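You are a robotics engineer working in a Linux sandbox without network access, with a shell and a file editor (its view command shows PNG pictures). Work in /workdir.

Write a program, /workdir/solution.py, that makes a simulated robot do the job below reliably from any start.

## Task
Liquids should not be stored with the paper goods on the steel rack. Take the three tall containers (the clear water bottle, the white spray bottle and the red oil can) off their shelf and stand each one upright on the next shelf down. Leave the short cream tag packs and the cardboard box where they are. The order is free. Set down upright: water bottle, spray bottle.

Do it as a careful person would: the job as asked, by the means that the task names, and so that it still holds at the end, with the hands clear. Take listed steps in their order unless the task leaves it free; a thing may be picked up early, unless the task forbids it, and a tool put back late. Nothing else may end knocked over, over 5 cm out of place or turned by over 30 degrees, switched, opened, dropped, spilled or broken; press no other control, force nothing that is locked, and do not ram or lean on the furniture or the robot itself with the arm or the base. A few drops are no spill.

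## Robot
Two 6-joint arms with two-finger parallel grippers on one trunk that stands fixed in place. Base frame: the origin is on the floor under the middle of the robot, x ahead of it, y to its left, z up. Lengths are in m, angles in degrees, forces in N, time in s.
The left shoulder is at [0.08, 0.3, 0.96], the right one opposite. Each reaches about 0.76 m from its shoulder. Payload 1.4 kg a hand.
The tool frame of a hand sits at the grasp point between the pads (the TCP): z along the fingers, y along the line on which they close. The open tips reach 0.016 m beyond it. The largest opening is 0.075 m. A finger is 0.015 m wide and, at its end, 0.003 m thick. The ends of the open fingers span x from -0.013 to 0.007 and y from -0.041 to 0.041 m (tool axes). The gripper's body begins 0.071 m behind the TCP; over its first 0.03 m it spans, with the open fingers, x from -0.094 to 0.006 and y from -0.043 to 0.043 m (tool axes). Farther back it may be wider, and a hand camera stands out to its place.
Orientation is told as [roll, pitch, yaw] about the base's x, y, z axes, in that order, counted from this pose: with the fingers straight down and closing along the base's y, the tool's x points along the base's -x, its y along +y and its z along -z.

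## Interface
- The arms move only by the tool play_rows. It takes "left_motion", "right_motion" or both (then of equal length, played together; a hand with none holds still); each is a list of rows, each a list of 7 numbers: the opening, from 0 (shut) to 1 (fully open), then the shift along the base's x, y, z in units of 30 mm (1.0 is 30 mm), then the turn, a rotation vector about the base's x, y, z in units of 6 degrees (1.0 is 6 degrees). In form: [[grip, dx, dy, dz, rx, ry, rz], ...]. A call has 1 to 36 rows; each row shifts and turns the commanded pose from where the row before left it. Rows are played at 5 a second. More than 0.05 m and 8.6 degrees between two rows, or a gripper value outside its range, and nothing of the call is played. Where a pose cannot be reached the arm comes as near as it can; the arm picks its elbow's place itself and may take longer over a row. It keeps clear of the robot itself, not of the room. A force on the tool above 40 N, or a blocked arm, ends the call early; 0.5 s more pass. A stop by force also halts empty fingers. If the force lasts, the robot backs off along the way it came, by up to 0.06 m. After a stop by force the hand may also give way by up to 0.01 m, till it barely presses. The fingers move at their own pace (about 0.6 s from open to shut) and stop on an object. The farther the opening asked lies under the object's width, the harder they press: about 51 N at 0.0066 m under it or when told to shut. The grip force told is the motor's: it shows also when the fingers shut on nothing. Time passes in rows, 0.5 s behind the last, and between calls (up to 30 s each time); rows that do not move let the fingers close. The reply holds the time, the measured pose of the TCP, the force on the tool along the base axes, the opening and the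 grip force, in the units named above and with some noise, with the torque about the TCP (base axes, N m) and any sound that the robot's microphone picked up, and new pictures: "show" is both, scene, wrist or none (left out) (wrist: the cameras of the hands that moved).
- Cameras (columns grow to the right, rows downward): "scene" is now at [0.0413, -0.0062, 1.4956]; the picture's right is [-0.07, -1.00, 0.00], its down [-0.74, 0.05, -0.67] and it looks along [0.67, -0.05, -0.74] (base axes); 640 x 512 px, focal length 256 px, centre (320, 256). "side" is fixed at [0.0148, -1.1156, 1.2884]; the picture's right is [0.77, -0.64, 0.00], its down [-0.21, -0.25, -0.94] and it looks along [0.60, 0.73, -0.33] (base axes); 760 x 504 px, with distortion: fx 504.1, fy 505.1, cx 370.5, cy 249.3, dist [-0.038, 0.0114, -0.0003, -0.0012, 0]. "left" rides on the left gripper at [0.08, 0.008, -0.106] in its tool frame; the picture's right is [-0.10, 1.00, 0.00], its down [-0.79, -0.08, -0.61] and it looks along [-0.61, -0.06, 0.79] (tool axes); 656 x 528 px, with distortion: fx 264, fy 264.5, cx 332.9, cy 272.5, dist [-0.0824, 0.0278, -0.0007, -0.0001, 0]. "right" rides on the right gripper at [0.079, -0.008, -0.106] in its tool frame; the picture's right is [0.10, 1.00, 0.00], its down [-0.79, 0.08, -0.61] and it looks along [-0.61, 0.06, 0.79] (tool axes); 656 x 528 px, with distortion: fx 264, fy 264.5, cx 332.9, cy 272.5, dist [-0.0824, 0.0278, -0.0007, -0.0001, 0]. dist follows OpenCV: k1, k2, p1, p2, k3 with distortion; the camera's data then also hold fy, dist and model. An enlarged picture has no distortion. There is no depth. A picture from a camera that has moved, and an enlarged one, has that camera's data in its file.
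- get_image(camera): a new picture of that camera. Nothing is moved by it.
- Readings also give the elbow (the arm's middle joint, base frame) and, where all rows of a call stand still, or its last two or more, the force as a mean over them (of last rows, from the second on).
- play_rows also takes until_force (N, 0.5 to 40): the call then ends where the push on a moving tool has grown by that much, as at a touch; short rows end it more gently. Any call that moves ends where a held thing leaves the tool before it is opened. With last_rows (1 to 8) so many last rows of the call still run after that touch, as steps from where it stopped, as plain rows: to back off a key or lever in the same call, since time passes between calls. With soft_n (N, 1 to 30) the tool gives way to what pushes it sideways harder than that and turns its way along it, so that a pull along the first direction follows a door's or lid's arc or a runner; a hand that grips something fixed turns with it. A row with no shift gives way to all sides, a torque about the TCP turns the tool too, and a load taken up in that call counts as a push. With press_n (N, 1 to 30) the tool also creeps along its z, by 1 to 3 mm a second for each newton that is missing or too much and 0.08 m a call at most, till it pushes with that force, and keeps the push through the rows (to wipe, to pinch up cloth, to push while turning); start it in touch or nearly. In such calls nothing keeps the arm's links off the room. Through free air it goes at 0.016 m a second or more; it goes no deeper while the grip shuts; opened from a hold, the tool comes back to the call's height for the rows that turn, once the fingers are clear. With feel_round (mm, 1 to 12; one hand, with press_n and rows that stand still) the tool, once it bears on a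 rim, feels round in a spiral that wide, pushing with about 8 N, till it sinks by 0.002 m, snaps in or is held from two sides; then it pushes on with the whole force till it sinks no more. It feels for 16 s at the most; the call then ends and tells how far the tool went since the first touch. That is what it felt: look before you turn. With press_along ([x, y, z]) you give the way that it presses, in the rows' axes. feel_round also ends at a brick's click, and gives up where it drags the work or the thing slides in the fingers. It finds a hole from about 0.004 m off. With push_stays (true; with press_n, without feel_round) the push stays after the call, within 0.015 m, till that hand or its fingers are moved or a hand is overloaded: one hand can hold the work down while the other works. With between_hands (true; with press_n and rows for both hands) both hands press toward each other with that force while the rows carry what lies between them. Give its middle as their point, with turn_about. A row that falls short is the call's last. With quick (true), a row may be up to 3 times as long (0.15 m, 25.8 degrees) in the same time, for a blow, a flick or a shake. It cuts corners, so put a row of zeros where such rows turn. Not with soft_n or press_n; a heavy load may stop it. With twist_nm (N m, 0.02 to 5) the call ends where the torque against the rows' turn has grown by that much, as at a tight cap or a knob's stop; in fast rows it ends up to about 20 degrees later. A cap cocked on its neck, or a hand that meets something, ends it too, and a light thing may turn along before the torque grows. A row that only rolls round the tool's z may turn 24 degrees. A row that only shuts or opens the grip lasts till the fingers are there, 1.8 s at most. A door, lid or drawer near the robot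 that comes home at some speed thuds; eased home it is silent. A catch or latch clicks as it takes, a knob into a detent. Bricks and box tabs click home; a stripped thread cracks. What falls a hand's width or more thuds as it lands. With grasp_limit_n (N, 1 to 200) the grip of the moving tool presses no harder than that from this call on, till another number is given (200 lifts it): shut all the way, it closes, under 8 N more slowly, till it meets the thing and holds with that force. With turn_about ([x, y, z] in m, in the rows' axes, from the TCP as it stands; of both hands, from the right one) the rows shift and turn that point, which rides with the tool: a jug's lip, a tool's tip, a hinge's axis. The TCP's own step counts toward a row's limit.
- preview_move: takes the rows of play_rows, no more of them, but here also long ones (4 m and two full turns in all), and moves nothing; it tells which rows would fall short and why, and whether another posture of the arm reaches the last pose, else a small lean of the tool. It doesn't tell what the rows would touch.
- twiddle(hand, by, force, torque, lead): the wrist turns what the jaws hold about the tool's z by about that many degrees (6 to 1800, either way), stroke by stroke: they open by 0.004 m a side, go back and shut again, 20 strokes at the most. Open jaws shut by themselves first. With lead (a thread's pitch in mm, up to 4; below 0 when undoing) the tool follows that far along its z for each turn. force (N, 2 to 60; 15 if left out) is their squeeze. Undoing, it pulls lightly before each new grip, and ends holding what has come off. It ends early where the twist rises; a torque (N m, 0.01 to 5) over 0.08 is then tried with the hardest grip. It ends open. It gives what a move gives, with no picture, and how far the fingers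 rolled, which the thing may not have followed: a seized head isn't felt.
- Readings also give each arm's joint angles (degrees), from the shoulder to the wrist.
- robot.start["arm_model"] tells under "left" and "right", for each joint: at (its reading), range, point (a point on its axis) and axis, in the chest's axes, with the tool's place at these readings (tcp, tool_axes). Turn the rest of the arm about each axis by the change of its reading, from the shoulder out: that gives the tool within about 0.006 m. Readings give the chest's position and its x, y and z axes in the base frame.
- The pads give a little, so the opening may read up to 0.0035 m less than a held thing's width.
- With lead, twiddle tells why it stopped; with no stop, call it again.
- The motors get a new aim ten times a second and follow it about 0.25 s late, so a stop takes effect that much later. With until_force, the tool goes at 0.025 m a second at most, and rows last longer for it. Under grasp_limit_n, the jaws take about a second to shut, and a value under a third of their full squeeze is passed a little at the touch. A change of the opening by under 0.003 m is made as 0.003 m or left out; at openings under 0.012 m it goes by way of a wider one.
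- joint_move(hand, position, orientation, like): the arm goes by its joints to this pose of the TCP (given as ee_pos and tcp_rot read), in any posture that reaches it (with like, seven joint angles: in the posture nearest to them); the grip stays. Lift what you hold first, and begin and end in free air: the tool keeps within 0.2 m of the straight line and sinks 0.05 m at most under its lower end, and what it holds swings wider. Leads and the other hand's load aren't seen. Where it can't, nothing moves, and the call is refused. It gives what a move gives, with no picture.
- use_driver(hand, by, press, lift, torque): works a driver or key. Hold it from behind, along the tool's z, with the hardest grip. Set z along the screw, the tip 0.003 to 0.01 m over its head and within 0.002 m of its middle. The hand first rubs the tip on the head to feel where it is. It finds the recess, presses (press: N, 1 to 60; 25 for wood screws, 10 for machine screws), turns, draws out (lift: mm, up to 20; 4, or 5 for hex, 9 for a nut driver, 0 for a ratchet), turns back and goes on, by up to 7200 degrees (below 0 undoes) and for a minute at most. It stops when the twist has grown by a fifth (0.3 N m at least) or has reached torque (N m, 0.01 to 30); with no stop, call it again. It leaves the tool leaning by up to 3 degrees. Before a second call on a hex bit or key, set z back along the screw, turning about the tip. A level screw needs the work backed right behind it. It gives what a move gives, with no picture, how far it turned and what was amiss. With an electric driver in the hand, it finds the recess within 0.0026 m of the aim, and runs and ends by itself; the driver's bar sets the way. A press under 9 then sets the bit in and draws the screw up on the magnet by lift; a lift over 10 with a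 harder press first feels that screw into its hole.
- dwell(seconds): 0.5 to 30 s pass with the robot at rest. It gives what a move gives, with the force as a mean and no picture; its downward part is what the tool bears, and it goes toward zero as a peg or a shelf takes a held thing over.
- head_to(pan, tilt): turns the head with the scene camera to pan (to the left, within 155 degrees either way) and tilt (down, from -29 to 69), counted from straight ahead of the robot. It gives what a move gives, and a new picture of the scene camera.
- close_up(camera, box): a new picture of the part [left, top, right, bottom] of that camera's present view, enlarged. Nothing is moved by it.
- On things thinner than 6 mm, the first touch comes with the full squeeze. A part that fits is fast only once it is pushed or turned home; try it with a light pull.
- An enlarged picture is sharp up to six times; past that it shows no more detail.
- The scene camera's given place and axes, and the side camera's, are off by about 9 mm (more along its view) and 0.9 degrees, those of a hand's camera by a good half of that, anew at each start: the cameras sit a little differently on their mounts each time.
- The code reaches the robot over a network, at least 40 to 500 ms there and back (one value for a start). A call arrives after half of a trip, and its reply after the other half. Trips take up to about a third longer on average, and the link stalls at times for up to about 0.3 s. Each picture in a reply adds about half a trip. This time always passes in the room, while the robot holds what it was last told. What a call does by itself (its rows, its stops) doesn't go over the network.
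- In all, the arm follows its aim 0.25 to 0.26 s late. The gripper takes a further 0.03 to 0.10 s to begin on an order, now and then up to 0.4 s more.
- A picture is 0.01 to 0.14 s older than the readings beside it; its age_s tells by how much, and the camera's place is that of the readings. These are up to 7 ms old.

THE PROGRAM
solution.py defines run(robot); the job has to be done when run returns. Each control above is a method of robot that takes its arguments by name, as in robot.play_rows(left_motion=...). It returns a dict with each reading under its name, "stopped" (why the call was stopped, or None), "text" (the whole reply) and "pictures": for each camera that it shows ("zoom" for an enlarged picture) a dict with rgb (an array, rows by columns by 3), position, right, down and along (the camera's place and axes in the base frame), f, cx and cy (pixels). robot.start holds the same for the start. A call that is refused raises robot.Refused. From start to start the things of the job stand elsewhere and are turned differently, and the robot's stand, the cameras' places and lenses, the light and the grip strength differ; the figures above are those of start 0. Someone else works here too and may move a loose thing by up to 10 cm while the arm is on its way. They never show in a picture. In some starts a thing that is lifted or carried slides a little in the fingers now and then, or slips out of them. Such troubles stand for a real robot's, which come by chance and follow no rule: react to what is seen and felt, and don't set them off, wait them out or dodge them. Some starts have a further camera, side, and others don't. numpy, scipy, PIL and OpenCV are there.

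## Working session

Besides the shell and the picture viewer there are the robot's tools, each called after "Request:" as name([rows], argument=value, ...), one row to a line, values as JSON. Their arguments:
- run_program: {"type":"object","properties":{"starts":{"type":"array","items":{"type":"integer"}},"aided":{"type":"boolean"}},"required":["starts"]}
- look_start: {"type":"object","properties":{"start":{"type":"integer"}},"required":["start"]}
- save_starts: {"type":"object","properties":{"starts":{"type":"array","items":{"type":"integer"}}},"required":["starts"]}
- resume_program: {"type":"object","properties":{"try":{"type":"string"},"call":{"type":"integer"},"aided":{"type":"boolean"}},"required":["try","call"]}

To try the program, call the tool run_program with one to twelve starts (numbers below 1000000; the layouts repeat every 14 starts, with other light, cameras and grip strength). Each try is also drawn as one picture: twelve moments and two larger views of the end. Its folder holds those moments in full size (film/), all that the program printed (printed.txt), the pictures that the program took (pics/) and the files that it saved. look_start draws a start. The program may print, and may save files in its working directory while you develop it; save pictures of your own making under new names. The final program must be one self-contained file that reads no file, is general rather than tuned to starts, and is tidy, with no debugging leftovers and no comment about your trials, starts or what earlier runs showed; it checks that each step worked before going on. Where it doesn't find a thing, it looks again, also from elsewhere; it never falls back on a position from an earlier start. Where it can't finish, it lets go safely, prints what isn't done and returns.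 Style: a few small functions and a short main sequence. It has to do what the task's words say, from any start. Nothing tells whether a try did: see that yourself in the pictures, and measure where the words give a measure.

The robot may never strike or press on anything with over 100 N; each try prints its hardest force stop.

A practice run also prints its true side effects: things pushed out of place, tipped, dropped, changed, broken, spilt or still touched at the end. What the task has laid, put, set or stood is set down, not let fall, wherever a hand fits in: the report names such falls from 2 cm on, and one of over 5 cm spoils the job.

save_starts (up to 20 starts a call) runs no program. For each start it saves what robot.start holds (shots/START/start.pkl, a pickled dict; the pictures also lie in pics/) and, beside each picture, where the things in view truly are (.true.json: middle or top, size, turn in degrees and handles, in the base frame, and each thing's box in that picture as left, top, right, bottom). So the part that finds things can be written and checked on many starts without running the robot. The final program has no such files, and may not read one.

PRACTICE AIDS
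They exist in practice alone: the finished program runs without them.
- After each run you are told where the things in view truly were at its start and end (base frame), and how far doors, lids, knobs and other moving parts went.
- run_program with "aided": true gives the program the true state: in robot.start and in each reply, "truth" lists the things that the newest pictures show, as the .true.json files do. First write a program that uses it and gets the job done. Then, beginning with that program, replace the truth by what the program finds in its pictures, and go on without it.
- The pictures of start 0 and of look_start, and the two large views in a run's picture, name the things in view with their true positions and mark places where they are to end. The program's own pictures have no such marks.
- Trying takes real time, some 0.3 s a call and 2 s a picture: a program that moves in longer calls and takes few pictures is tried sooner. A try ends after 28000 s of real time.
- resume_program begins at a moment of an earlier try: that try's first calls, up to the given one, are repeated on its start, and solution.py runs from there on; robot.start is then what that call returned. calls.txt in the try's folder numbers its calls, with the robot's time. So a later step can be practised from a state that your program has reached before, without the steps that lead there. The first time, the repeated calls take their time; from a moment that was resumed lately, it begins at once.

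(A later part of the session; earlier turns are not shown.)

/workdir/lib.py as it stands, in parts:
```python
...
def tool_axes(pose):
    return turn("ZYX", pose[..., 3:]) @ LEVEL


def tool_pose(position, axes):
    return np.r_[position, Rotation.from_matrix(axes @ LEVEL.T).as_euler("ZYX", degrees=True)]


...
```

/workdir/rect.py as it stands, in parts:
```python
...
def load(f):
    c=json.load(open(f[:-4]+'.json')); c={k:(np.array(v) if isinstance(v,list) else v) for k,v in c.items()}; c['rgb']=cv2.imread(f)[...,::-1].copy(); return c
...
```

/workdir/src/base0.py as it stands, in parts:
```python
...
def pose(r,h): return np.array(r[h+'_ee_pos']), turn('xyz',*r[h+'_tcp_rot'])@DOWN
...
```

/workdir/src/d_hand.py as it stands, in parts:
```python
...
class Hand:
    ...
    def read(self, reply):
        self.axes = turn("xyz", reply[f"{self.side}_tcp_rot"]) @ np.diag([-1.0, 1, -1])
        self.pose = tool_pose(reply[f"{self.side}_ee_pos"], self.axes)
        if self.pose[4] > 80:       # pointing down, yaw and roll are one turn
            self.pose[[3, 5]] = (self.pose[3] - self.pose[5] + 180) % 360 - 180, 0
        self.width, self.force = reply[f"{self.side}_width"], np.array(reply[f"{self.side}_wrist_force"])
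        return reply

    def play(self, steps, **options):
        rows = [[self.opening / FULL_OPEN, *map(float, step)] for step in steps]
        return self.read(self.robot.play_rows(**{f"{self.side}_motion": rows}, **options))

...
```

Request:
resume_program(try="007_start5", call=6, aided=true)

```text
start 5: the program ran to its end; ended at 27 s after 3 calls; force stops 0; side effects: spray is still touched; picture: runs/008_start5/film.png
truly, at the start (base frame, m): water bottle middle [0.669, 0.084, 1.054], turned 123.0 degrees; fourth rack shelf top [0.715, -0.15, 0.524], turned -90.0 degrees; spray bottle middle [0.602, -0.02, 1.083], turned 164.0 degrees; oil can middle [0.584, -0.129, 1.041], turned -179.0 degrees; small tag pack middle [0.58, 0.308, 0.966], turned -4.0 degrees; extra large tag pack middle [0.58, -0.287, 0.966], turned 3.0 degrees; small tag pack middle [0.58, 0.223, 0.966], turned -3.0 degrees
truly, at the end (base frame, m): water bottle middle [0.669, 0.084, 1.054], turned 123.0 degrees; fourth rack shelf top [0.715, -0.15, 0.524], turned -90.0 degrees; spray bottle middle [0.605, -0.016, 1.083], turned 165.0 degrees; oil can middle [0.584, -0.129, 1.041], turned -179.0 degrees; spray bottle trigger middle [0.64, -0.028, 1.173], turned to -0.0 degrees (shut 0.0, open 20.0); lid middle [0.669, 0.084, 1.158], turned 123.0 degrees; large tag pack middle [0.8, -0.072, 0.966], turned -90.0 degrees; medium tag pack middle [0.8, 0.048, 0.966], turned -90.0 degrees; small tag pack middle [0.58, 0.223, 0.966], turned -3.0 degrees; large tag pack middle [0.8, -0.192, 0.966], turned -90.0 degrees; medium tag pack middle [0.8, 0.168, 0.966], turned -90.0 degrees; extra large tag pack middle [0.58, -0.287, 0.966], turned 3.0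 degrees; duct tape middle [0.576, 0.036, 1.396], turned -77.0 degrees; small tag pack middle [0.58, 0.308, 0.966], turned -4.0 degrees; extra large tag pack middle [0.8, -0.292, 0.966], turned -90.0 degrees; duct tape middle [0.575, 0.171, 1.396], turned -84.0 degrees
truly, parts that move: spray bottle trigger turns from 0 (shut) to 20 (open) degrees: -0 at the start, -0 to -0 on the way, -0 at the end
start 19.4 [  0.593  -0.019   1.084 -16.405   7.2    -0.076] [35.7, 28.4, 0.0, 83.2, -13.9, 109.2, 2.6] [-4.8  3.4 -0.9] [-0.03, -0.19, -0.03] None ([0.603, -0.018, 1.083], 0)
a 26.5 [  0.595  -0.017   1.086 -15.602   7.452   1.498] [35.8, 28.6, 0.0, 82.1, -12.7, 110.0, 1.2] [ 5.6 -5.3  1.6] [0.06, 0.08, -0.04] None ([0.605, -0.016, 1.084], 2)
clock: 26.5
left_ee_pos: [0.5948, -0.0167, 1.086]
left_tcp_rot: [11.3, -82.4, -27.0]
left_wrist_force: [5.6, -5.3, 1.6]
left_wrist_torque: [0.06, 0.08, -0.04]
left_width: 0.0529
left_gripper_force: 58.0
left_joint angles: [35.8, 28.6, 0.0, 82.1, -12.7, 110.0, 1.2]
left_elbow: [0.1788, 0.214, 1.192]
right_ee_pos: [0.2999, -0.3204, 1.0293]
right_tcp_rot: [0.2, -44.1, -0.1]
right_wrist_force: [1.8, 1.5, 0.2]
right_wrist_torque: [0.03, 0.0, -0.07]
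right_width: 0.075
right_gripper_force: 0.1
right_joint angles: [-7.6, -36.9, 0.0, 126.5, 46.5, 84.6, -5.4]
right_elbow: [-0.0771, -0.2819, 1.1711]
left joints allow a turn about the tool's z of: [120.0, -110.0]
chest position: [0.0, 0.0001, 0.9599]
chest axes: [[1.0, 0.0, 0.0], [0.0, 1.0, 0.0], [0.0, 0.0, 1.0]]
head pan, tilt: [-9.5, 43.6]
every row is in reach
```

```bash
cd /workdir; cat > src/e5.py <<'E'
import pickle
np.set_printoptions(linewidth=250,precision=3,suppress=True)
def show(h,r,tag):
    t=[t for t in r.get('truth',[]) if t['name']=='spray bottle']
    print(tag,r['clock'],h.pose,r['left_joint angles'],h.force,r['left_wrist_torque'],r['stopped'], t and (t[0]['centre'],t[0]['tilt']))
def run(robot):
    r=robot.dwell(seconds=.5); robot.start.update(r)
    h=Hand(robot,'left'); h.opening=0; show(h,r,'start')
    ax=np.array([np.sin(np.radians(16)),np.cos(np.radians(16)),0])
    up=np.r_[0,0,.010/.03,-ax*1.3/6]
    rows=[up]*12+[np.zeros(6)]*6
    r=h.play(rows,show='wrist'); show(h,r,'a')
    for i in range(3):
        r=h.read(robot.dwell(seconds=2)); show(h,r,'dwell')
    for i in range(3):
        r=h.play([up]*1,show='wrist'); show(h,r,'b')
E
cat lib.py src/d_hand.py src/e5.py > solution.py
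```

```text
(no output)
```

Request:
resume_program(try="007_start5", call=6, aided=true)

```text
start 5: the program ran to its end; ended at 36 s after 8 calls; force stops 0; side effects: spray is still touched; picture: runs/009_start5/film.png
truly, at the start (base frame, m): water bottle middle [0.669, 0.084, 1.054], turned 123.0 degrees; fourth rack shelf top [0.715, -0.15, 0.524], turned -90.0 degrees; spray bottle middle [0.602, -0.02, 1.083], turned 164.0 degrees; oil can middle [0.584, -0.129, 1.041], turned -179.0 degrees; small tag pack middle [0.58, 0.308, 0.966], turned -4.0 degrees; extra large tag pack middle [0.58, -0.287, 0.966], turned 3.0 degrees; small tag pack middle [0.58, 0.223, 0.966], turned -3.0 degrees
truly, at the end (base frame, m): water bottle middle [0.669, 0.084, 1.054], turned 123.0 degrees; fourth rack shelf top [0.715, -0.15, 0.524], turned -90.0 degrees; spray bottle middle [0.601, -0.018, 1.085], turned 163.0 degrees; oil can middle [0.584, -0.129, 1.041], turned -179.0 degrees; spray bottle trigger middle [0.637, -0.039, 1.173], turned to -0.0 degrees (shut 0.0, open 20.0); lid middle [0.669, 0.084, 1.158], turned 123.0 degrees; large tag pack middle [0.8, -0.072, 0.966], turned -90.0 degrees; medium tag pack middle [0.8, 0.048, 0.966], turned -90.0 degrees; small tag pack middle [0.58, 0.223, 0.966], turned -3.0 degrees; large tag pack middle [0.8, -0.192, 0.966], turned -90.0 degrees; extra large tag pack middle [0.58, -0.287, 0.966], turned 3.0 degrees; medium tag pack middle [0.8, 0.168, 0.966], turned -90.0 degrees; duct tape middle [0.576, 0.036, 1.396], turned -77.0 degrees; small tag pack middle [0.58, 0.308, 0.966], turned -4.0 degrees; extra large tag pack middle [0.8, -0.292, 0.966], turned -90.0 degrees; duct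 tape middle [0.575, 0.171, 1.396], turned -84.0 degrees
truly, parts that move: spray bottle trigger turns from 0 (shut) to 20 (open) degrees: -0 at the start, -0 to -0 on the way, -0 at the end
start 19.4 [  0.593  -0.019   1.084 -16.405   7.2    -0.076] [35.7, 28.4, 0.0, 83.2, -13.9, 109.2, 2.6] [-4.8  3.4 -0.9] [-0.03, -0.19, -0.03] None ([0.603, -0.018, 1.083], 0)
a 24.2 [  0.591  -0.018   1.087 -16.677  10.293   5.801] [36.1, 28.7, 0.0, 79.1, -7.0, 109.2, -2.2] [-0.5 -0.4 -0.7] [-0.05, 0.02, -0.08] stopped in row 18 (left hand): the arm was blocked; the commanded pose is now the measured one ([0.601, -0.018, 1.085], 6)
dwell 27.0 [  0.591  -0.018   1.087 -16.576  10.283   5.819] [36.1, 28.8, 0.0, 79.1, -7.0, 109.2, -2.2] [-0.2 -0.1 -0.1] [0.01, 0.13, -0.07] None ([0.601, -0.018, 1.085], 6)
dwell 29.7 [  0.591  -0.018   1.087 -16.585  10.196   5.769] [36.1, 28.8, 0.0, 79.1, -7.1, 109.2, -2.2] [-0.3 -0.6 -0.1] [-0.02, 0.08, -0.04] None ([0.601, -0.018, 1.085], 6)
dwell 32.5 [  0.591  -0.018   1.087 -16.585  10.196   5.769] [36.1, 28.8, 0.0, 79.2, -7.1, 109.2, -2.2] [-0.1  0.4 -0.9] [-0.02, 0.12, -0.08] None ([0.601, -0.018, 1.085], 6)
b 33.4 [  0.591  -0.018   1.087 -16.582  10.166   5.823] [36.1, 28.7, 0.0, 79.1, -7.1, 109.2, -2.2] [ 0.3 -0.5  0. ] [-0.08, 0.06, 0.05] None ([0.601, -0.018, 1.085], 6)
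b 34.4 [  0.591  -0.018   1.088 -16.669  10.042   6.035] [36.2, 28.7, 0.0, 79.1, -7.2, 109.2, -2.5] [ 3.3 -2.5 -0.5] [-0.13, 0.09, 0.05] None ([0.601, -0.018, 1.085], 6)
b 35.5 [  0.591  -0.019   1.088 -16.853  10.052   6.212] [36.2, 28.7, 0.0, 79.1, -7.1, 109.1, -2.7] [-6.8  4.7 -7.6] [-0.28, -0.16, 0.01] None ([0.601, -0.018, 1.085], 6)
```

View /workdir/runs/008_start5/film.png

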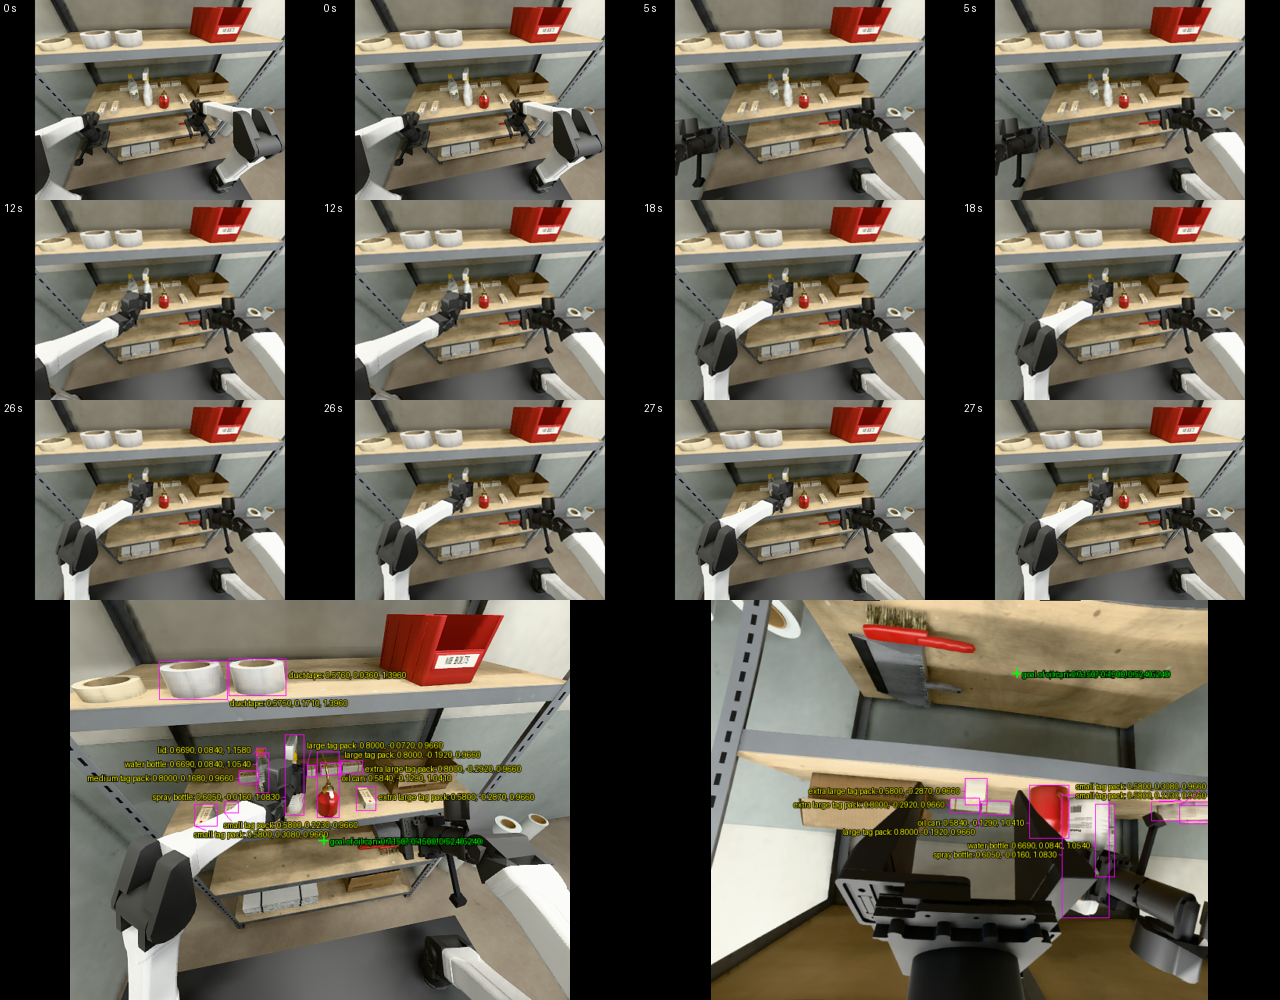

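```bash
cd /workdir; cat > ik.py <<'E'
import numpy as np,pickle
from scipy.spatial.transform import Rotation as Rot
from scipy.optimize import least_squares
from lib import tool_axes
def fk(m,q):
    P=[np.array(p,float) for p in m['point']]; A=[np.array(a,float) for a in m['axis']]
    t=np.array(m['tcp']); R=np.array(m['tool_axes']).T
    for i in range(7):
        if np.linalg.norm(A[i])<.5: continue
        r=Rot.from_rotvec(A[i]/np.linalg.norm(A[i])*np.radians(q[i]-m['at'][i])).as_matrix()
        for j in range(i+1,7):
            P[j]=P[i]+r@(P[j]-P[i]); A[j]=r@A[j]
        t=P[i]+r@(t-P[i]); R=r@R
    return np.array(P)+(0,0,.96),np.array(A),t+(0,0,.96),R
I=[0,1,3,4,5,6]
def ik(m,pose,q0):
    def f(x):
        q=np.zeros(7); q[I]=x; _,_,t,R=fk(m,q)
        return np.r_[(t-pose[:3])*5,Rot.from_matrix(R@tool_axes(pose).T).as_rotvec()]
    return least_squares(f,np.array(q0)[I]).x
def jac(m,q):
    P,A,t,R=fk(m,q)
    return np.array([np.r_[np.cross(A[i],t-P[i]),A[i]] for i in I]).T
E
cat > t4.py <<'E'
from ik import *
import sys
np.set_printoptions(linewidth=250,precision=2,suppress=True)
LOG,M=pickle.load(open(sys.argv[1]+'/log.pkl','rb'))
for l in LOG:
    m=M[l['side']]; qa=ik(m,l['aim'],l['q']); qm=ik(m,l['pose'],l['q'])
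    tau=jac(m,l['q']).T@np.r_[l['F'],l['T']] if 'T' in l else ''
    print(l['tag'],'%3.0f'%(1e3*np.linalg.norm((l['aim']-l['pose'])[:3])),qa-qm,tau,'STOP' if l['stopped'] else '')
E
python3 t4.py runs/007_start5
cat > src/e4h.py <<'E'
import pickle
np.set_printoptions(linewidth=250,precision=3,suppress=True)
LOG=[]
class H(Hand):
    def __init__(s,robot,side):
        super().__init__(robot,side); s.ap=s.pose[:3].copy(); s.aR=s.axes.copy(); s.tag=''
    def play(s,steps,**o):
        for st in steps:
            s.ap=s.ap+np.array(st[:3])*.03; s.aR=Rotation.from_rotvec(np.array(st[3:])*6,degrees=True).as_matrix()@s.aR
        r=super().play(steps,**o)
        aim=tool_pose(s.ap,s.aR)
        LOG.append(dict(tag=s.tag,side=s.side,aim=aim,pose=s.pose.copy(),q=r[s.side+'_joint angles'],F=s.force,T=r[s.side+'_wrist_torque'],stopped=r['stopped'],w=s.width))
        t=[t for t in r.get('truth',[]) if t['name']==getattr(s,'name','spray bottle')]
        print(s.tag,s.pose,'err',np.round((s.pose-aim)*[1e3,1e3,1e3,1,1,1],1),'|%.0f|'%(1e3*np.linalg.norm((s.pose-aim)[:3])),s.force,'w%.4f'%s.width,t and (t[0]['centre'],t[0]['tilt']),r['stopped'])
        if r['stopped']: s.ap=s.pose[:3].copy(); s.aR=s.axes.copy()
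        return r
def resumed(robot,side='left'):
    r=robot.dwell(seconds=.5); robot.start.update(r); h=H(robot,side); h.opening=0; return h
def save():
    pickle.dump((LOG,pickle.load(open('/workdir/shots/5/start.pkl','rb'))['arm_model']),open('log.pkl','wb'))
E
cat > src/e5.py <<'E'
def run(robot):
    h=resumed(robot)
    h.tag='z'
    h.play([[0,0,.010/.03,0,0,0]]*4)
    for i in range(14):
        if h.play([[0,0,.005/.03,0,0,0]],show='wrist' if i%3==0 else 'none')['stopped']: break
    ax=np.array([np.sin(np.radians(16)),np.cos(np.radians(16)),0])
    h.tag='pitch'
    for i in range(12):
        if h.play([np.r_[0,0,0,-ax*3/6]])['stopped']: break
    save()
E
cat lib.py src/d_hand.py src/e4h.py src/e5.py > solution.py
```

```text
   1 [-0.18  0.02  0.23 -0.48 -0.4  -0.47]  
   1 [-0.28 -0.56  0.34 -0.43 -0.43 -0.21]  
   5 [-0.05  0.67 -0.89 -0.27 -0.11 -0.01]  
   4 [-0.18  0.7  -0.87  0.66 -0.27  0.14]  
   5 [-0.16  0.92 -1.28  1.16 -0.44 -0.07]  
   4 [-0.15  0.68 -0.6   0.2   0.17  0.03]  
lift   7 [-0.13  0.1  -0.07 -1.66  0.3  -0.78]  
lift  16 [-0.04 -0.26 -0.24 -2.72  0.66 -1.56]  
lift  25 [-0.08 -0.72 -0.39 -3.5   0.82 -1.82]  
lift  34 [-0.2  -1.04 -0.74 -4.13  0.84 -1.71]  
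lift  44 [-0.32 -1.32 -0.95 -5.38  0.93 -1.41]  
lift  52 [-0.28 -1.5  -1.4  -6.08  0.86 -1.3 ]  
lift  65 [-0.28 -1.84 -1.89 -7.44  0.9  -1.57]  STOP
lift   9 [ 0.04 -0.4   0.28 -1.8   0.22 -1.03]  
lift  19 [ 0.06 -0.86  0.11 -2.63  0.35 -1.2 ]  
back  18 [ 0.14 -1.42  0.22 -1.25 -0.44 -0.49]  
back  18 [ 0.13 -1.3   0.08 -1.29 -0.67 -0.18]  
back  19 [ 0.23 -1.37  0.23 -1.61 -0.99  0.03]  
back  19 [ 0.18 -1.21 -0.1  -1.36 -1.34  0.13]  
back   9 [ 0.3  -0.66  0.13 -0.53 -0.72  0.16]  
back   9 [ 0.29 -0.87  0.46 -0.6  -1.03  0.44]  
back  11 [ 0.35 -0.89  0.31 -0.65 -1.08  0.48]  
back  15 [ 0.49 -1.11  0.32 -1.28 -1.61  0.86]  
back 140 [  0.28  -4.43  -3.61 -19.14  -1.11   0.37]  STOP
back   7 [ 0.4  -1.07  0.35  1.42 -0.47 -0.75]  
still   7 [ 0.36 -1.    0.33  1.37 -0.51 -0.77]  
yaw   5 [ 0.12 -0.97  0.46  0.42 -0.36  1.53]  
yaw   5 [-0.45 -1.19  0.54  0.57 -1.19  3.06]  
yaw   4 [-0.81 -1.13  0.49  0.59 -1.47  4.84]  
yaw   3 [-0.98 -0.7  -0.09  1.27 -1.68  6.26]  
yaw   6 [-1.51 -0.25 -0.33  2.45 -2.55  7.83]  
```

Request:
resume_program(try="007_start5", call=6, aided=true)

```text
start 5: the program ran to its end; ended at 43 s after 24 calls; force stops 0; side effects: spray is still touched; picture: runs/010_start5/film.png
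truly, at the start (base frame, m): water bottle middle [0.669, 0.084, 1.054], turned 123.0 degrees; fourth rack shelf top [0.715, -0.15, 0.524], turned -90.0 degrees; spray bottle middle [0.602, -0.02, 1.083], turned 164.0 degrees; oil can middle [0.584, -0.129, 1.041], turned -179.0 degrees; small tag pack middle [0.58, 0.308, 0.966], turned -4.0 degrees; extra large tag pack middle [0.58, -0.287, 0.966], turned 3.0 degrees; small tag pack middle [0.58, 0.223, 0.966], turned -3.0 degrees
truly, at the end (base frame, m): water bottle middle [0.669, 0.084, 1.054], turned 123.0 degrees; fourth rack shelf top [0.715, -0.15, 0.524], turned -90.0 degrees; spray bottle middle [0.607, -0.018, 1.084], turned 164.0 degrees; oil can middle [0.584, -0.129, 1.041], turned -179.0 degrees; spray bottle trigger middle [0.639, -0.032, 1.176], turned to -0.0 degrees (shut 0.0, open 20.0); lid middle [0.669, 0.084, 1.158], turned 123.0 degrees; large tag pack middle [0.8, -0.072, 0.966], turned -90.0 degrees; medium tag pack middle [0.8, 0.048, 0.966], turned -90.0 degrees; small tag pack middle [0.58, 0.223, 0.966], turned -3.0 degrees; large tag pack middle [0.8, -0.192, 0.966], turned -90.0 degrees; extra large tag pack middle [0.58, -0.287, 0.966], turned 3.0 degrees; duct tape middle [0.576, 0.036, 1.396], turned -77.0 degrees; medium tag pack middle [0.8, 0.168, 0.966], turned -90.0 degrees; duct tape middle [0.575, 0.171, 1.396], turned -84.0 degrees; extra large tag pack middle [0.8, -0.292, 0.966], turned -90.0 degrees; small tag pack middle [0.58, 0.308, 0.966], turned -4.0 degrees
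truly, parts that move: spray bottle trigger turns from 0 (shut) to 20 (open) degrees: -0 at the start, -0 to -0 on the way, -0 at the end
12, 1.084], 3) None
z [  0.594  -0.017   1.125 -15.906  12.683   1.744] err [  0.4   2.1 -38.8   0.5   5.5   1.8] |39| [-6.8  4.8 -9.2] w0.0380 ([0.592, -0.012, 1.085], 3) None
z [  0.594  -0.017   1.125 -15.861  13.451   2.024] err [  0.2   1.9 -43.5   0.5   6.3   2.1] |44| [-6.8  3.1 -8.9] w0.0380 ([0.591, -0.012, 1.085], 4) None
z [  0.593  -0.017   1.126 -15.82   14.124   2.258] err [  0.1   1.7 -48.    0.6   6.9   2.3] |48| [-6.1  4.7 -8.3] w0.0380 ([0.591, -0.012, 1.085], 5) None
z [  0.593  -0.017   1.127 -15.87   14.893   2.523] err [ -0.7   2.1 -52.5   0.5   7.7   2.6] |53| [-7.2  4.6 -8.3] w0.0380 ([0.589, -0.011, 1.086], 6) None
z [  0.592  -0.017   1.127 -15.711  15.652   2.832] err [ -1.1   1.9 -57.3   0.7   8.5   2.9] |57| [-10.6   7.6 -12.7] w0.0380 ([0.589, -0.01, 1.086], 7) None
z [  0.592  -0.017   1.127 -15.647  16.516   3.12 ] err [ -0.9   1.9 -61.7   0.8   9.3   3.2] |62| [ -7.9   5.3 -10.9] w0.0380 ([0.588, -0.01, 1.087], 8) None
z [  0.592  -0.017   1.128 -15.683  17.278   3.402] err [ -1.3   1.7 -66.4   0.7  10.1   3.5] |66| [ -9.4   6.4 -11.5] w0.0380 ([0.588, -0.01, 1.087], 8) None
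pitch [  0.597  -0.021   1.128 -15.934  13.992   2.984] err [  3.4  -2.3 -65.8   0.5   9.8   3. ] |66| [11.  -7.9  0.7] w0.0380 ([0.595, -0.014, 1.086], 5) None
pitch [  0.598  -0.02    1.127 -16.019  11.027   2.91 ] err [  4.9  -1.4 -66.5   0.4   9.8   2.9] |67| [11.6 -9.2  1.5] w0.0380 ([0.598, -0.015, 1.084], 3) None
pitch [  0.598  -0.021   1.128 -16.192   8.083   2.947] err [  5.   -2.2 -66.1   0.2   9.9   3. ] |66| [ 9.3 -7.5  0.9] w0.0380 ([0.6, -0.016, 1.084], 3) None
pitch [  0.599  -0.022   1.127 -16.371   5.153   2.877] err [  5.5  -3.  -66.5   0.   10.    2.9] |67| [ 6.  -4.6  0.2] w0.0380 ([0.601, -0.016, 1.084], 3) None
pitch [  0.6    -0.022   1.128 -16.346   2.095   2.928] err [  6.9  -3.5 -65.9   0.1   9.9   2.9] |66| [ 6.  -3.8 -2.1] w0.0380 ([0.603, -0.017, 1.084], 3) None
pitch [  0.601  -0.023   1.129 -16.524  -0.991   2.832] err [  8.1  -3.8 -65.1  -0.1   9.8   2.8] |66| [ 7.9 -5.4 -1.7] w0.0378 ([0.606, -0.018, 1.084], 3) None
pitch [  0.601  -0.023   1.129 -16.4    -3.937   2.919] err [  8.1  -4.2 -65.3   0.    9.9   2.8] |66| [ 4.2 -3.3 -1.4] w0.0378 ([0.606, -0.019, 1.084], 3) None
pitch [  0.602  -0.022   1.126 -16.449  -5.945   2.872] err [  8.2  -3.1 -67.7  -0.   10.9   2.8] |68| [ 1.   0.9 -0.8] w0.0378 ([0.607, -0.018, 1.084], 4) stopped in row 1 (left hand): the arm was blocked; the commanded pose is now the measured one
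```

```bash
cd /workdir; cut -c1-200 runs/010_start5/printed.txt; python3 t4.py runs/010_start5
```

```text
z [  0.591  -0.017   1.088 -16.121  12.289   1.666] err [ -2.    1.5 -36.1   0.3   5.1   1.7] |36| [-7.7  4.5 -7.1] w0.0529 ([0.601, -0.017, 1.085], 4) None
z [  0.59   -0.016   1.089 -16.078  13.059   1.939] err [ -3.2   2.6 -40.3   0.3   5.9   2. ] |41| [-6.8  4.5 -6.9] w0.0529 ([0.6, -0.016, 1.086], 5) None
z [  0.59   -0.016   1.089 -16.032  13.828   2.209] err [ -3.6   3.  -44.9   0.4   6.6   2.3] |45| [-7.7  5.5 -8.1] w0.0529 ([0.599, -0.016, 1.086], 6) None
z [  0.591  -0.016   1.09  -16.     14.305   2.393] err [ -2.5   2.6 -49.1   0.4   7.1   2.5] |49| [-1.5  0.9 -6.3] w0.0529 ([0.6, -0.016, 1.086], 7) None
z [  0.59   -0.016   1.09  -15.947  15.071   2.666] err [ -3.    2.5 -53.8   0.5   7.9   2.7] |54| [-6.9  5.4 -8.2] w0.0529 ([0.6, -0.016, 1.087], 7) None
z [  0.595  -0.02    1.121 -16.189  10.939   1.164] err [  2.   -1.3 -27.6   0.2   3.7   1.2] |28| [-1.7  0.4 -2.7] w0.0533 ([0.596, -0.012, 1.084], 1) None
z [  0.596  -0.019   1.125 -15.998  10.645   1.094] err [  2.8   0.2 -29.4   0.4   3.4   1.2] |30| [-2.7  1.6 -6. ] w0.0380 ([0.595, -0.014, 1.084], 1) None
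z [  0.594  -0.017   1.125 -15.94   12.006   1.518] err [  0.7   1.7 -34.4   0.5   4.8   1.6] |34| [-6.5  4.9 -8.4] w0.0380 ([0.592, -0.012, 1.084], 3) None
z [  0.594  -0.017   1.125 -15.906  12.683   1.744] err [  0.4   2.1 -38.8   0.5   5.5   1.8] |39| [-6.8  4.8 -9.2] w0.0380 ([0.592, -0.012, 1.085], 3) None
z [  0.594  -0.017   1.125 -15.861  13.451   2.024] err [  0.2   1.9 -43.5   0.5   6.3   2.1] |44| [-6.8  3.1 -8.9] w0.0380 ([0.591, -0.012, 1.085], 4) None
z [  0.593  -0.017   1.126 -15.82   14.124   2.258] err [  0.1   1.7 -48.    0.6   6.9   2.3] |48| [-6.1  4.7 -8.3] w0.0380 ([0.591, -0.012, 1.085], 5) None
z [  0.593  -0.017   1.127 -15.87   14.893   2.523] err [ -0.7   2.1 -52.5   0.5   7.7   2.6] |53| [-7.2  4.6 -8.3] w0.0380 ([0.589, -0.011, 1.086], 6) None
z [  0.592  -0.017   1.127 -15.711  15.652   2.832] err [ -1.1   1.9 -57.3   0.7   8.5   2.9] |57| [-10.6   7.6 -12.7] w0.0380 ([0.589, -0.01, 1.086], 7) None
z [  0.592  -0.017   1.127 -15.647  16.516   3.12 ] err [ -0.9   1.9 -61.7   0.8   9.3   3.2] |62| [ -7.9   5.3 -10.9] w0.0380 ([0.588, -0.01, 1.087], 8) None
z [  0.592  -0.017   1.128 -15.683  17.278   3.402] err [ -1.3   1.7 -66.4   0.7  10.1   3.5] |66| [ -9.4   6.4 -11.5] w0.0380 ([0.588, -0.01, 1.087], 8) None
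pitch [  0.597  -0.021   1.128 -15.934  13.992   2.984] err [  3.4  -2.3 -65.8   0.5   9.8   3. ] |66| [11.  -7.9  0.7] w0.0380 ([0.595, -0.014, 1.086], 5) None
pitch [  0.598  -0.02    1.127 -16.019  11.027   2.91 ] err [  4.9  -1.4 -66.5   0.4   9.8   2.9] |67| [11.6 -9.2  1.5] w0.0380 ([0.598, -0.015, 1.084], 3) None
pitch [  0.598  -0.021   1.128 -16.192   8.083   2.947] err [  5.   -2.2 -66.1   0.2   9.9   3. ] |66| [ 9.3 -7.5  0.9] w0.0380 ([0.6, -0.016, 1.084], 3) None
pitch [  0.599  -0.022   1.127 -16.371   5.153   2.877] err [  5.5  -3.  -66.5   0.   10.    2.9] |67| [ 6.  -4.6  0.2] w0.0380 ([0.601, -0.016, 1.084], 3) None
pitch [  0.6    -0.022   1.128 -16.346   2.095   2.928] err [  6.9  -3.5 -65.9   0.1   9.9   2.9] |66| [ 6.  -3.8 -2.1] w0.0380 ([0.603, -0.017, 1.084], 3) None
pitch [  0.601  -0.023   1.129 -16.524  -0.991   2.832] err [  8.1  -3.8 -65.1  -0.1   9.8   2.8] |66| [ 7.9 -5.4 -1.7] w0.0378 ([0.606, -0.018, 1.084], 3) None
pitch [  0.601  -0.023   1.129 -16.4    -3.937   2.919] err [  8.1  -4.2 -65.3   0.    9.9   2.8] |66| [ 4.2 -3.3 -1.4] w0.0378 ([0.606, -0.019, 1.084], 3) None
pitch [  0.602  -0.022   1.126 -16.449  -5.945   2.872] err [  8.2  -3.1 -67.7  -0.   10.9   2.8] |68| [ 1.   0.9 -0.8] w0.0378 ([0.607, -0.018, 1.084], 4) stopped in row 1 (left hand): the arm was bl
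z  36 [ 0.02 -1.36 -1.45 -2.58  0.05 -0.08] [ 0.07  2.76  3.89  2.03  0.23 -0.02] 
z  41 [ 0.05 -1.24 -1.89 -3.08  0.09 -0.07] [-0.24  2.71  3.71  1.94  0.31 -0.05] 
z  45 [ 0.07 -1.38 -2.04 -3.61  0.13 -0.07] [-0.51  3.26  4.39  2.35  0.41 -0.06] 
z  49 [ 0.11 -1.8  -1.93 -3.8   0.18 -0.05] [-0.03  3.25  2.82  1.24  0.02  0.03] 
z  54 [ 0.07 -1.98 -2.03 -4.32  0.16 -0.07] [-0.74  3.45  4.37  2.37  0.44 -0.02] 
z  28 [ 0.02 -1.78 -0.12 -2.07  0.01 -0.09] [ 0.33  1.27  1.29  0.64 -0.03 -0.07] 
z  30 [ 0.16 -1.52 -1.2  -0.94 -0.06 -0.07] [-0.03  2.67  2.6   1.16  0.11  0.03] 
z  34 [ 0.17 -1.37 -1.31 -2.41 -0.   -0.13] [-0.58  3.32  4.07  2.2   0.4  -0.05] 
z  39 [ 0.2  -1.43 -1.62 -2.76  0.04 -0.14] [-0.46  3.8   4.47  2.45  0.39 -0.08] 
z  44 [ 0.17 -1.65 -1.66 -3.32  0.03 -0.15] [0.46 3.76 4.22 2.29 0.09 0.03] 
z  48 [ 0.15 -1.83 -1.81 -3.7   0.03 -0.16] [-0.61  3.29  3.89  2.15  0.38 -0.04] 
z  53 [ 0.17 -1.78 -2.24 -4.12  0.17 -0.14] [-0.18  3.2   3.97  2.31  0.25  0.02] 
z  57 [ 0.1  -1.96 -2.4  -4.61  0.01 -0.16] [-0.69  5.03  6.16  3.7   0.49 -0.11] 
z  62 [ 0.12 -2.32 -2.08 -5.48  0.06 -0.19] [-0.37  4.59  5.13  2.99  0.32 -0.04] 
z  66 [ 0.11 -2.44 -2.33 -5.91  0.17 -0.16] [-0.48  4.65  5.46  3.35  0.39 -0.04] 
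pitch  66 [ 0.09 -3.76 -0.18 -6.44  0.18 -0.47] [ 0.76  1.98 -0.93 -1.41 -0.73  0.14] 
pitch  67 [ 0.26 -3.61 -0.43 -6.38  0.25 -0.55] [ 1.25  1.71 -1.43 -1.51 -0.9   0.23] 
pitch  66 [ 0.19 -3.44 -0.45 -6.6   0.17 -0.57] [ 1.14  1.71 -0.9  -0.87 -0.84  0.16] 
pitch  67 [ 0.15 -3.31 -0.58 -6.68  0.13 -0.69] [ 0.55  1.39 -0.33 -0.29 -0.47  0.2 ] 
pitch  66 [ 0.13 -3.33 -0.41 -6.77 -0.1  -0.65] [ 0.19  2.64  0.73  0.28 -0.42  0.16] 
pitch  66 [ 0.19 -3.21 -0.45 -6.76 -0.05 -0.74] [ 0.41  2.77  0.33  0.13 -0.54  0.19] 
pitch  66 [ 0.04 -2.99 -0.75 -6.71 -0.52 -0.66] [ 0.5   2.    0.58  0.43 -0.4   0.17] 
pitch  68 [ 0.13 -2.53 -1.03 -7.93 -0.61 -1.06] [-0.72  0.54  0.38  0.19  0.12  0.06] STOP
```

```bash
cd /workdir; cat > src/e5.py <<'E'
def run(robot):
    h=resumed(robot)
    ax=np.array([np.sin(np.radians(16)),np.cos(np.radians(16)),0])
    up=np.r_[0,0,.010/.03,-ax*1.6/6]
    h.tag='soft'
    r=h.play([up]*10,show='wrist',soft_n=30); print(r['text'])
    for i in range(4):
        r=h.play([up],show='wrist',soft_n=30)
        if r['stopped']: break
    save()
E
cat lib.py src/d_hand.py src/e4h.py src/e5.py > solution.py
```

```text
(no output)
```

Request:
resume_program(try="007_start5", call=6, aided=true)

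```text
start 5: the program ran to its end; ended at 27 s after 6 calls; force stops 0; side effects: spray is still touched; picture: runs/011_start5/film.png
truly, at the start (base frame, m): water bottle middle [0.669, 0.084, 1.054], turned 123.0 degrees; fourth rack shelf top [0.715, -0.15, 0.524], turned -90.0 degrees; spray bottle middle [0.602, -0.02, 1.083], turned 164.0 degrees; oil can middle [0.584, -0.129, 1.041], turned -179.0 degrees; small tag pack middle [0.58, 0.308, 0.966], turned -4.0 degrees; extra large tag pack middle [0.58, -0.287, 0.966], turned 3.0 degrees; small tag pack middle [0.58, 0.223, 0.966], turned -3.0 degrees
truly, at the end (base frame, m): water bottle middle [0.669, 0.084, 1.054], turned 123.0 degrees; fourth rack shelf top [0.715, -0.15, 0.524], turned -90.0 degrees; spray bottle middle [0.602, -0.021, 1.084], turned 163.0 degrees; oil can middle [0.584, -0.129, 1.041], turned -179.0 degrees; spray bottle trigger middle [0.634, -0.04, 1.175], turned to -0.0 degrees (shut 0.0, open 20.0); lid middle [0.669, 0.084, 1.158], turned 123.0 degrees; large tag pack middle [0.8, -0.072, 0.966], turned -90.0 degrees; medium tag pack middle [0.8, 0.048, 0.966], turned -90.0 degrees; small tag pack middle [0.58, 0.223, 0.966], turned -3.0 degrees; large tag pack middle [0.8, -0.192, 0.966], turned -90.0 degrees; extra large tag pack middle [0.58, -0.287, 0.966], turned 3.0 degrees; medium tag pack middle [0.8, 0.168, 0.966], turned -90.0 degrees; duct tape middle [0.576, 0.036, 1.396], turned -77.0 degrees; small tag pack middle [0.58, 0.308, 0.966], turned -4.0 degrees; extra large tag pack middle [0.8, -0.292, 0.966], turned -90.0 degrees; duct tape middle [0.575, 0.171, 1.396], turned -84.0 degrees
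truly, parts that move: spray bottle trigger turns from 0 (shut) to 20 (open) degrees: -0 at the start, -0 to -0 on the way, -0 at the end
soft [  0.593  -0.02    1.086 -16.758   6.355   4.357] err [  0.   -0.7 -98.3  -0.4  15.2   4.3] |98| [-0.7 -0.1  0. ] w0.0529 ([0.604, -0.019, 1.084], 4) stopped in row 10 (left hand): the arm was blocked; the commanded pose is now the measured one
clock: 22.6
left_ee_pos: [0.5933, -0.0196, 1.0857]
left_tcp_rot: [34.3, -82.3, -51.3]
left_wrist_force: [-0.7, -0.1, 0.0]
left_wrist_torque: [-0.12, 0.08, -0.11]
left_width: 0.0529
left_gripper_force: 58.0
left_joint angles: [36.1, 28.5, 0.0, 83.4, -15.2, 109.3, -2.1]
left_elbow: [0.1778, 0.214, 1.192]
right_ee_pos: [0.2999, -0.3202, 1.0292]
right_tcp_rot: [0.2, -44.1, -0.1]
right_wrist_force: [1.0, 0.8, 0.1]
right_wrist_torque: [0.03, -0.01, -0.01]
right_width: 0.075
right_gripper_force: 0.1
right_joint angles: [-7.5, -36.9, 0.0, 126.5, 46.5, 84.6, -5.4]
right_elbow: [-0.0771, -0.2819, 1.1711]
left joints allow a turn about the tool's z of: [110.0, -120.0]
chest position: [0.0, 0.0001, 0.9599]
chest axes: [[1.0, 0.0, 0.0], [0.0, 1.0, 0.0], [0.0, 0.0, 1.0]]
head pan, tilt: [-9.5, 43.6]
stops so far: 1
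stopped in row 10 (left hand): the arm was blocked; the commanded pose is now the measured one
soft [  0.593  -0.02    1.087 -16.856   6.301   4.434] err [-0.5 -0.7 -8.9 -0.1  1.5  0.1] |9| [ 0.5  0.  -1.6] w0.0529 ([0.604, -0.019, 1.084], 4) None
soft [  0.594  -0.019   1.087 -16.849   6.102   4.705] err [  0.2   0.7 -18.4  -0.1   2.9   0.3] |18| [ 6.5 -5.6  0.7] w0.0529 ([0.603, -0.019, 1.084], 4) None
soft [  0.593  -0.02    1.088 -16.922   6.02    5.278] err [ -0.5  -0.7 -28.   -0.2   4.5   0.9] |28| [ 2.4 -1.6  0.4] w0.0529 ([0.603, -0.02, 1.084], 5) None
soft [  0.592  -0.021   1.088 -17.006   5.879   5.727] err [ -1.   -1.8 -37.7  -0.3   5.9   1.3] |38| [ 0.9 -0.5 -1.7] w0.0529 ([0.602, -0.021, 1.084], 5) None
```

```bash
cd /workdir; sed -n 22,31p runs/007_start5/calls.txt; cat > src/e5.py <<'E'
def run(robot):
    h=resumed(robot)
    h.tag='hold'
    for i in range(2): r=h.play(np.zeros((5,6)),show='wrist')
    h.opening=.075; h.tag='open'
    for i in range(2): r=h.play(np.zeros((5,6)),show='wrist')
    save()
E
cat lib.py src/d_hand.py src/e4h.py src/e5.py > solution.py
```

```text
22 36.8 s play_rows
23 38.0 s play_rows
24 39.6 s play_rows
25 40.7 s play_rows
26 43.0 s play_rows
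27 44.1 s play_rows
28 45.3 s play_rows
29 46.4 s play_rows
30 47.5 s play_rows
31 48.6 s play_rows
```

Request:
resume_program(try="007_start5", call=24, aided=true)

```text
start 5: the program ran to its end; ended at 50 s after 5 calls; force stops 0; side effects: spray tipped; spray on the floor; spray was dropped, not set down; picture: runs/012_start5/film.png
truly, at the start (base frame, m): water bottle middle [0.669, 0.084, 1.054], turned 123.0 degrees; fourth rack shelf top [0.715, -0.15, 0.524], turned -90.0 degrees; spray bottle middle [0.602, -0.02, 1.083], turned 164.0 degrees; oil can middle [0.584, -0.129, 1.041], turned -179.0 degrees; small tag pack middle [0.58, 0.308, 0.966], turned -4.0 degrees; extra large tag pack middle [0.58, -0.287, 0.966], turned 3.0 degrees; small tag pack middle [0.58, 0.223, 0.966], turned -3.0 degrees
truly, at the end (base frame, m): water bottle middle [0.669, 0.084, 1.054], turned 123.0 degrees; fourth rack shelf top [0.715, -0.15, 0.524], turned -90.0 degrees; spray bottle middle [0.402, -0.263, 0.027], turned -176.0 degrees; oil can middle [0.584, -0.129, 1.041], turned -179.0 degrees; extra large tag pack middle [0.58, -0.287, 0.966], turned 3.0 degrees; small tag pack middle [0.58, 0.223, 0.966], turned -3.0 degrees; small tag pack middle [0.58, 0.308, 0.966], turned -4.0 degrees; lid middle [0.669, 0.084, 1.158], turned 123.0 degrees; packing carton middle [0.677, -0.532, 1.008], turned -90.0 degrees; medium tag pack middle [0.8, 0.048, 0.966], turned -90.0 degrees
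truly, parts that move: spray bottle trigger turns from 0 (shut) to 20 (open) degrees: -0 at the start, -0 to -0 on the way, -0 at the end
hold [  0.359   0.024   0.918 -55.174  37.744  -3.727] err [-23.1  19.1 -45.3  -1.4  10.1  -3.5] |54| [-0.5  0.8 -0.3] w0.0521 ([0.368, 0.026, 0.913], 31) stopped in row 5 (left hand): the arm was blocked; the commanded pose is now the measured one
hold [  0.337   0.042   0.885 -56.785  46.089  -7.009] err [-22.1  18.8 -33.   -1.6   8.3  -3.3] |44| [0.  0.  0.2] w0.0521 ([0.347, 0.045, 0.881], 39) stopped in row 5 (left hand): the arm was blocked; the commanded pose is now the measured one
open [  0.357   0.027   0.908 -55.136  39.405  -4.288] err [ 19.3 -15.6  23.5   1.6  -6.7   2.7] |34| [ 1.1 -1.4 -2.3] w0.0750 ([0.396, -0.265, 0.036], 89) None
open [  0.357   0.027   0.909 -55.236  39.405  -4.288] err [ 19.4 -15.6  23.7   1.5  -6.7   2.7] |34| [ 1.5  0.2 -2.5] w0.0750 ([0.402, -0.263, 0.027], 91) None
```

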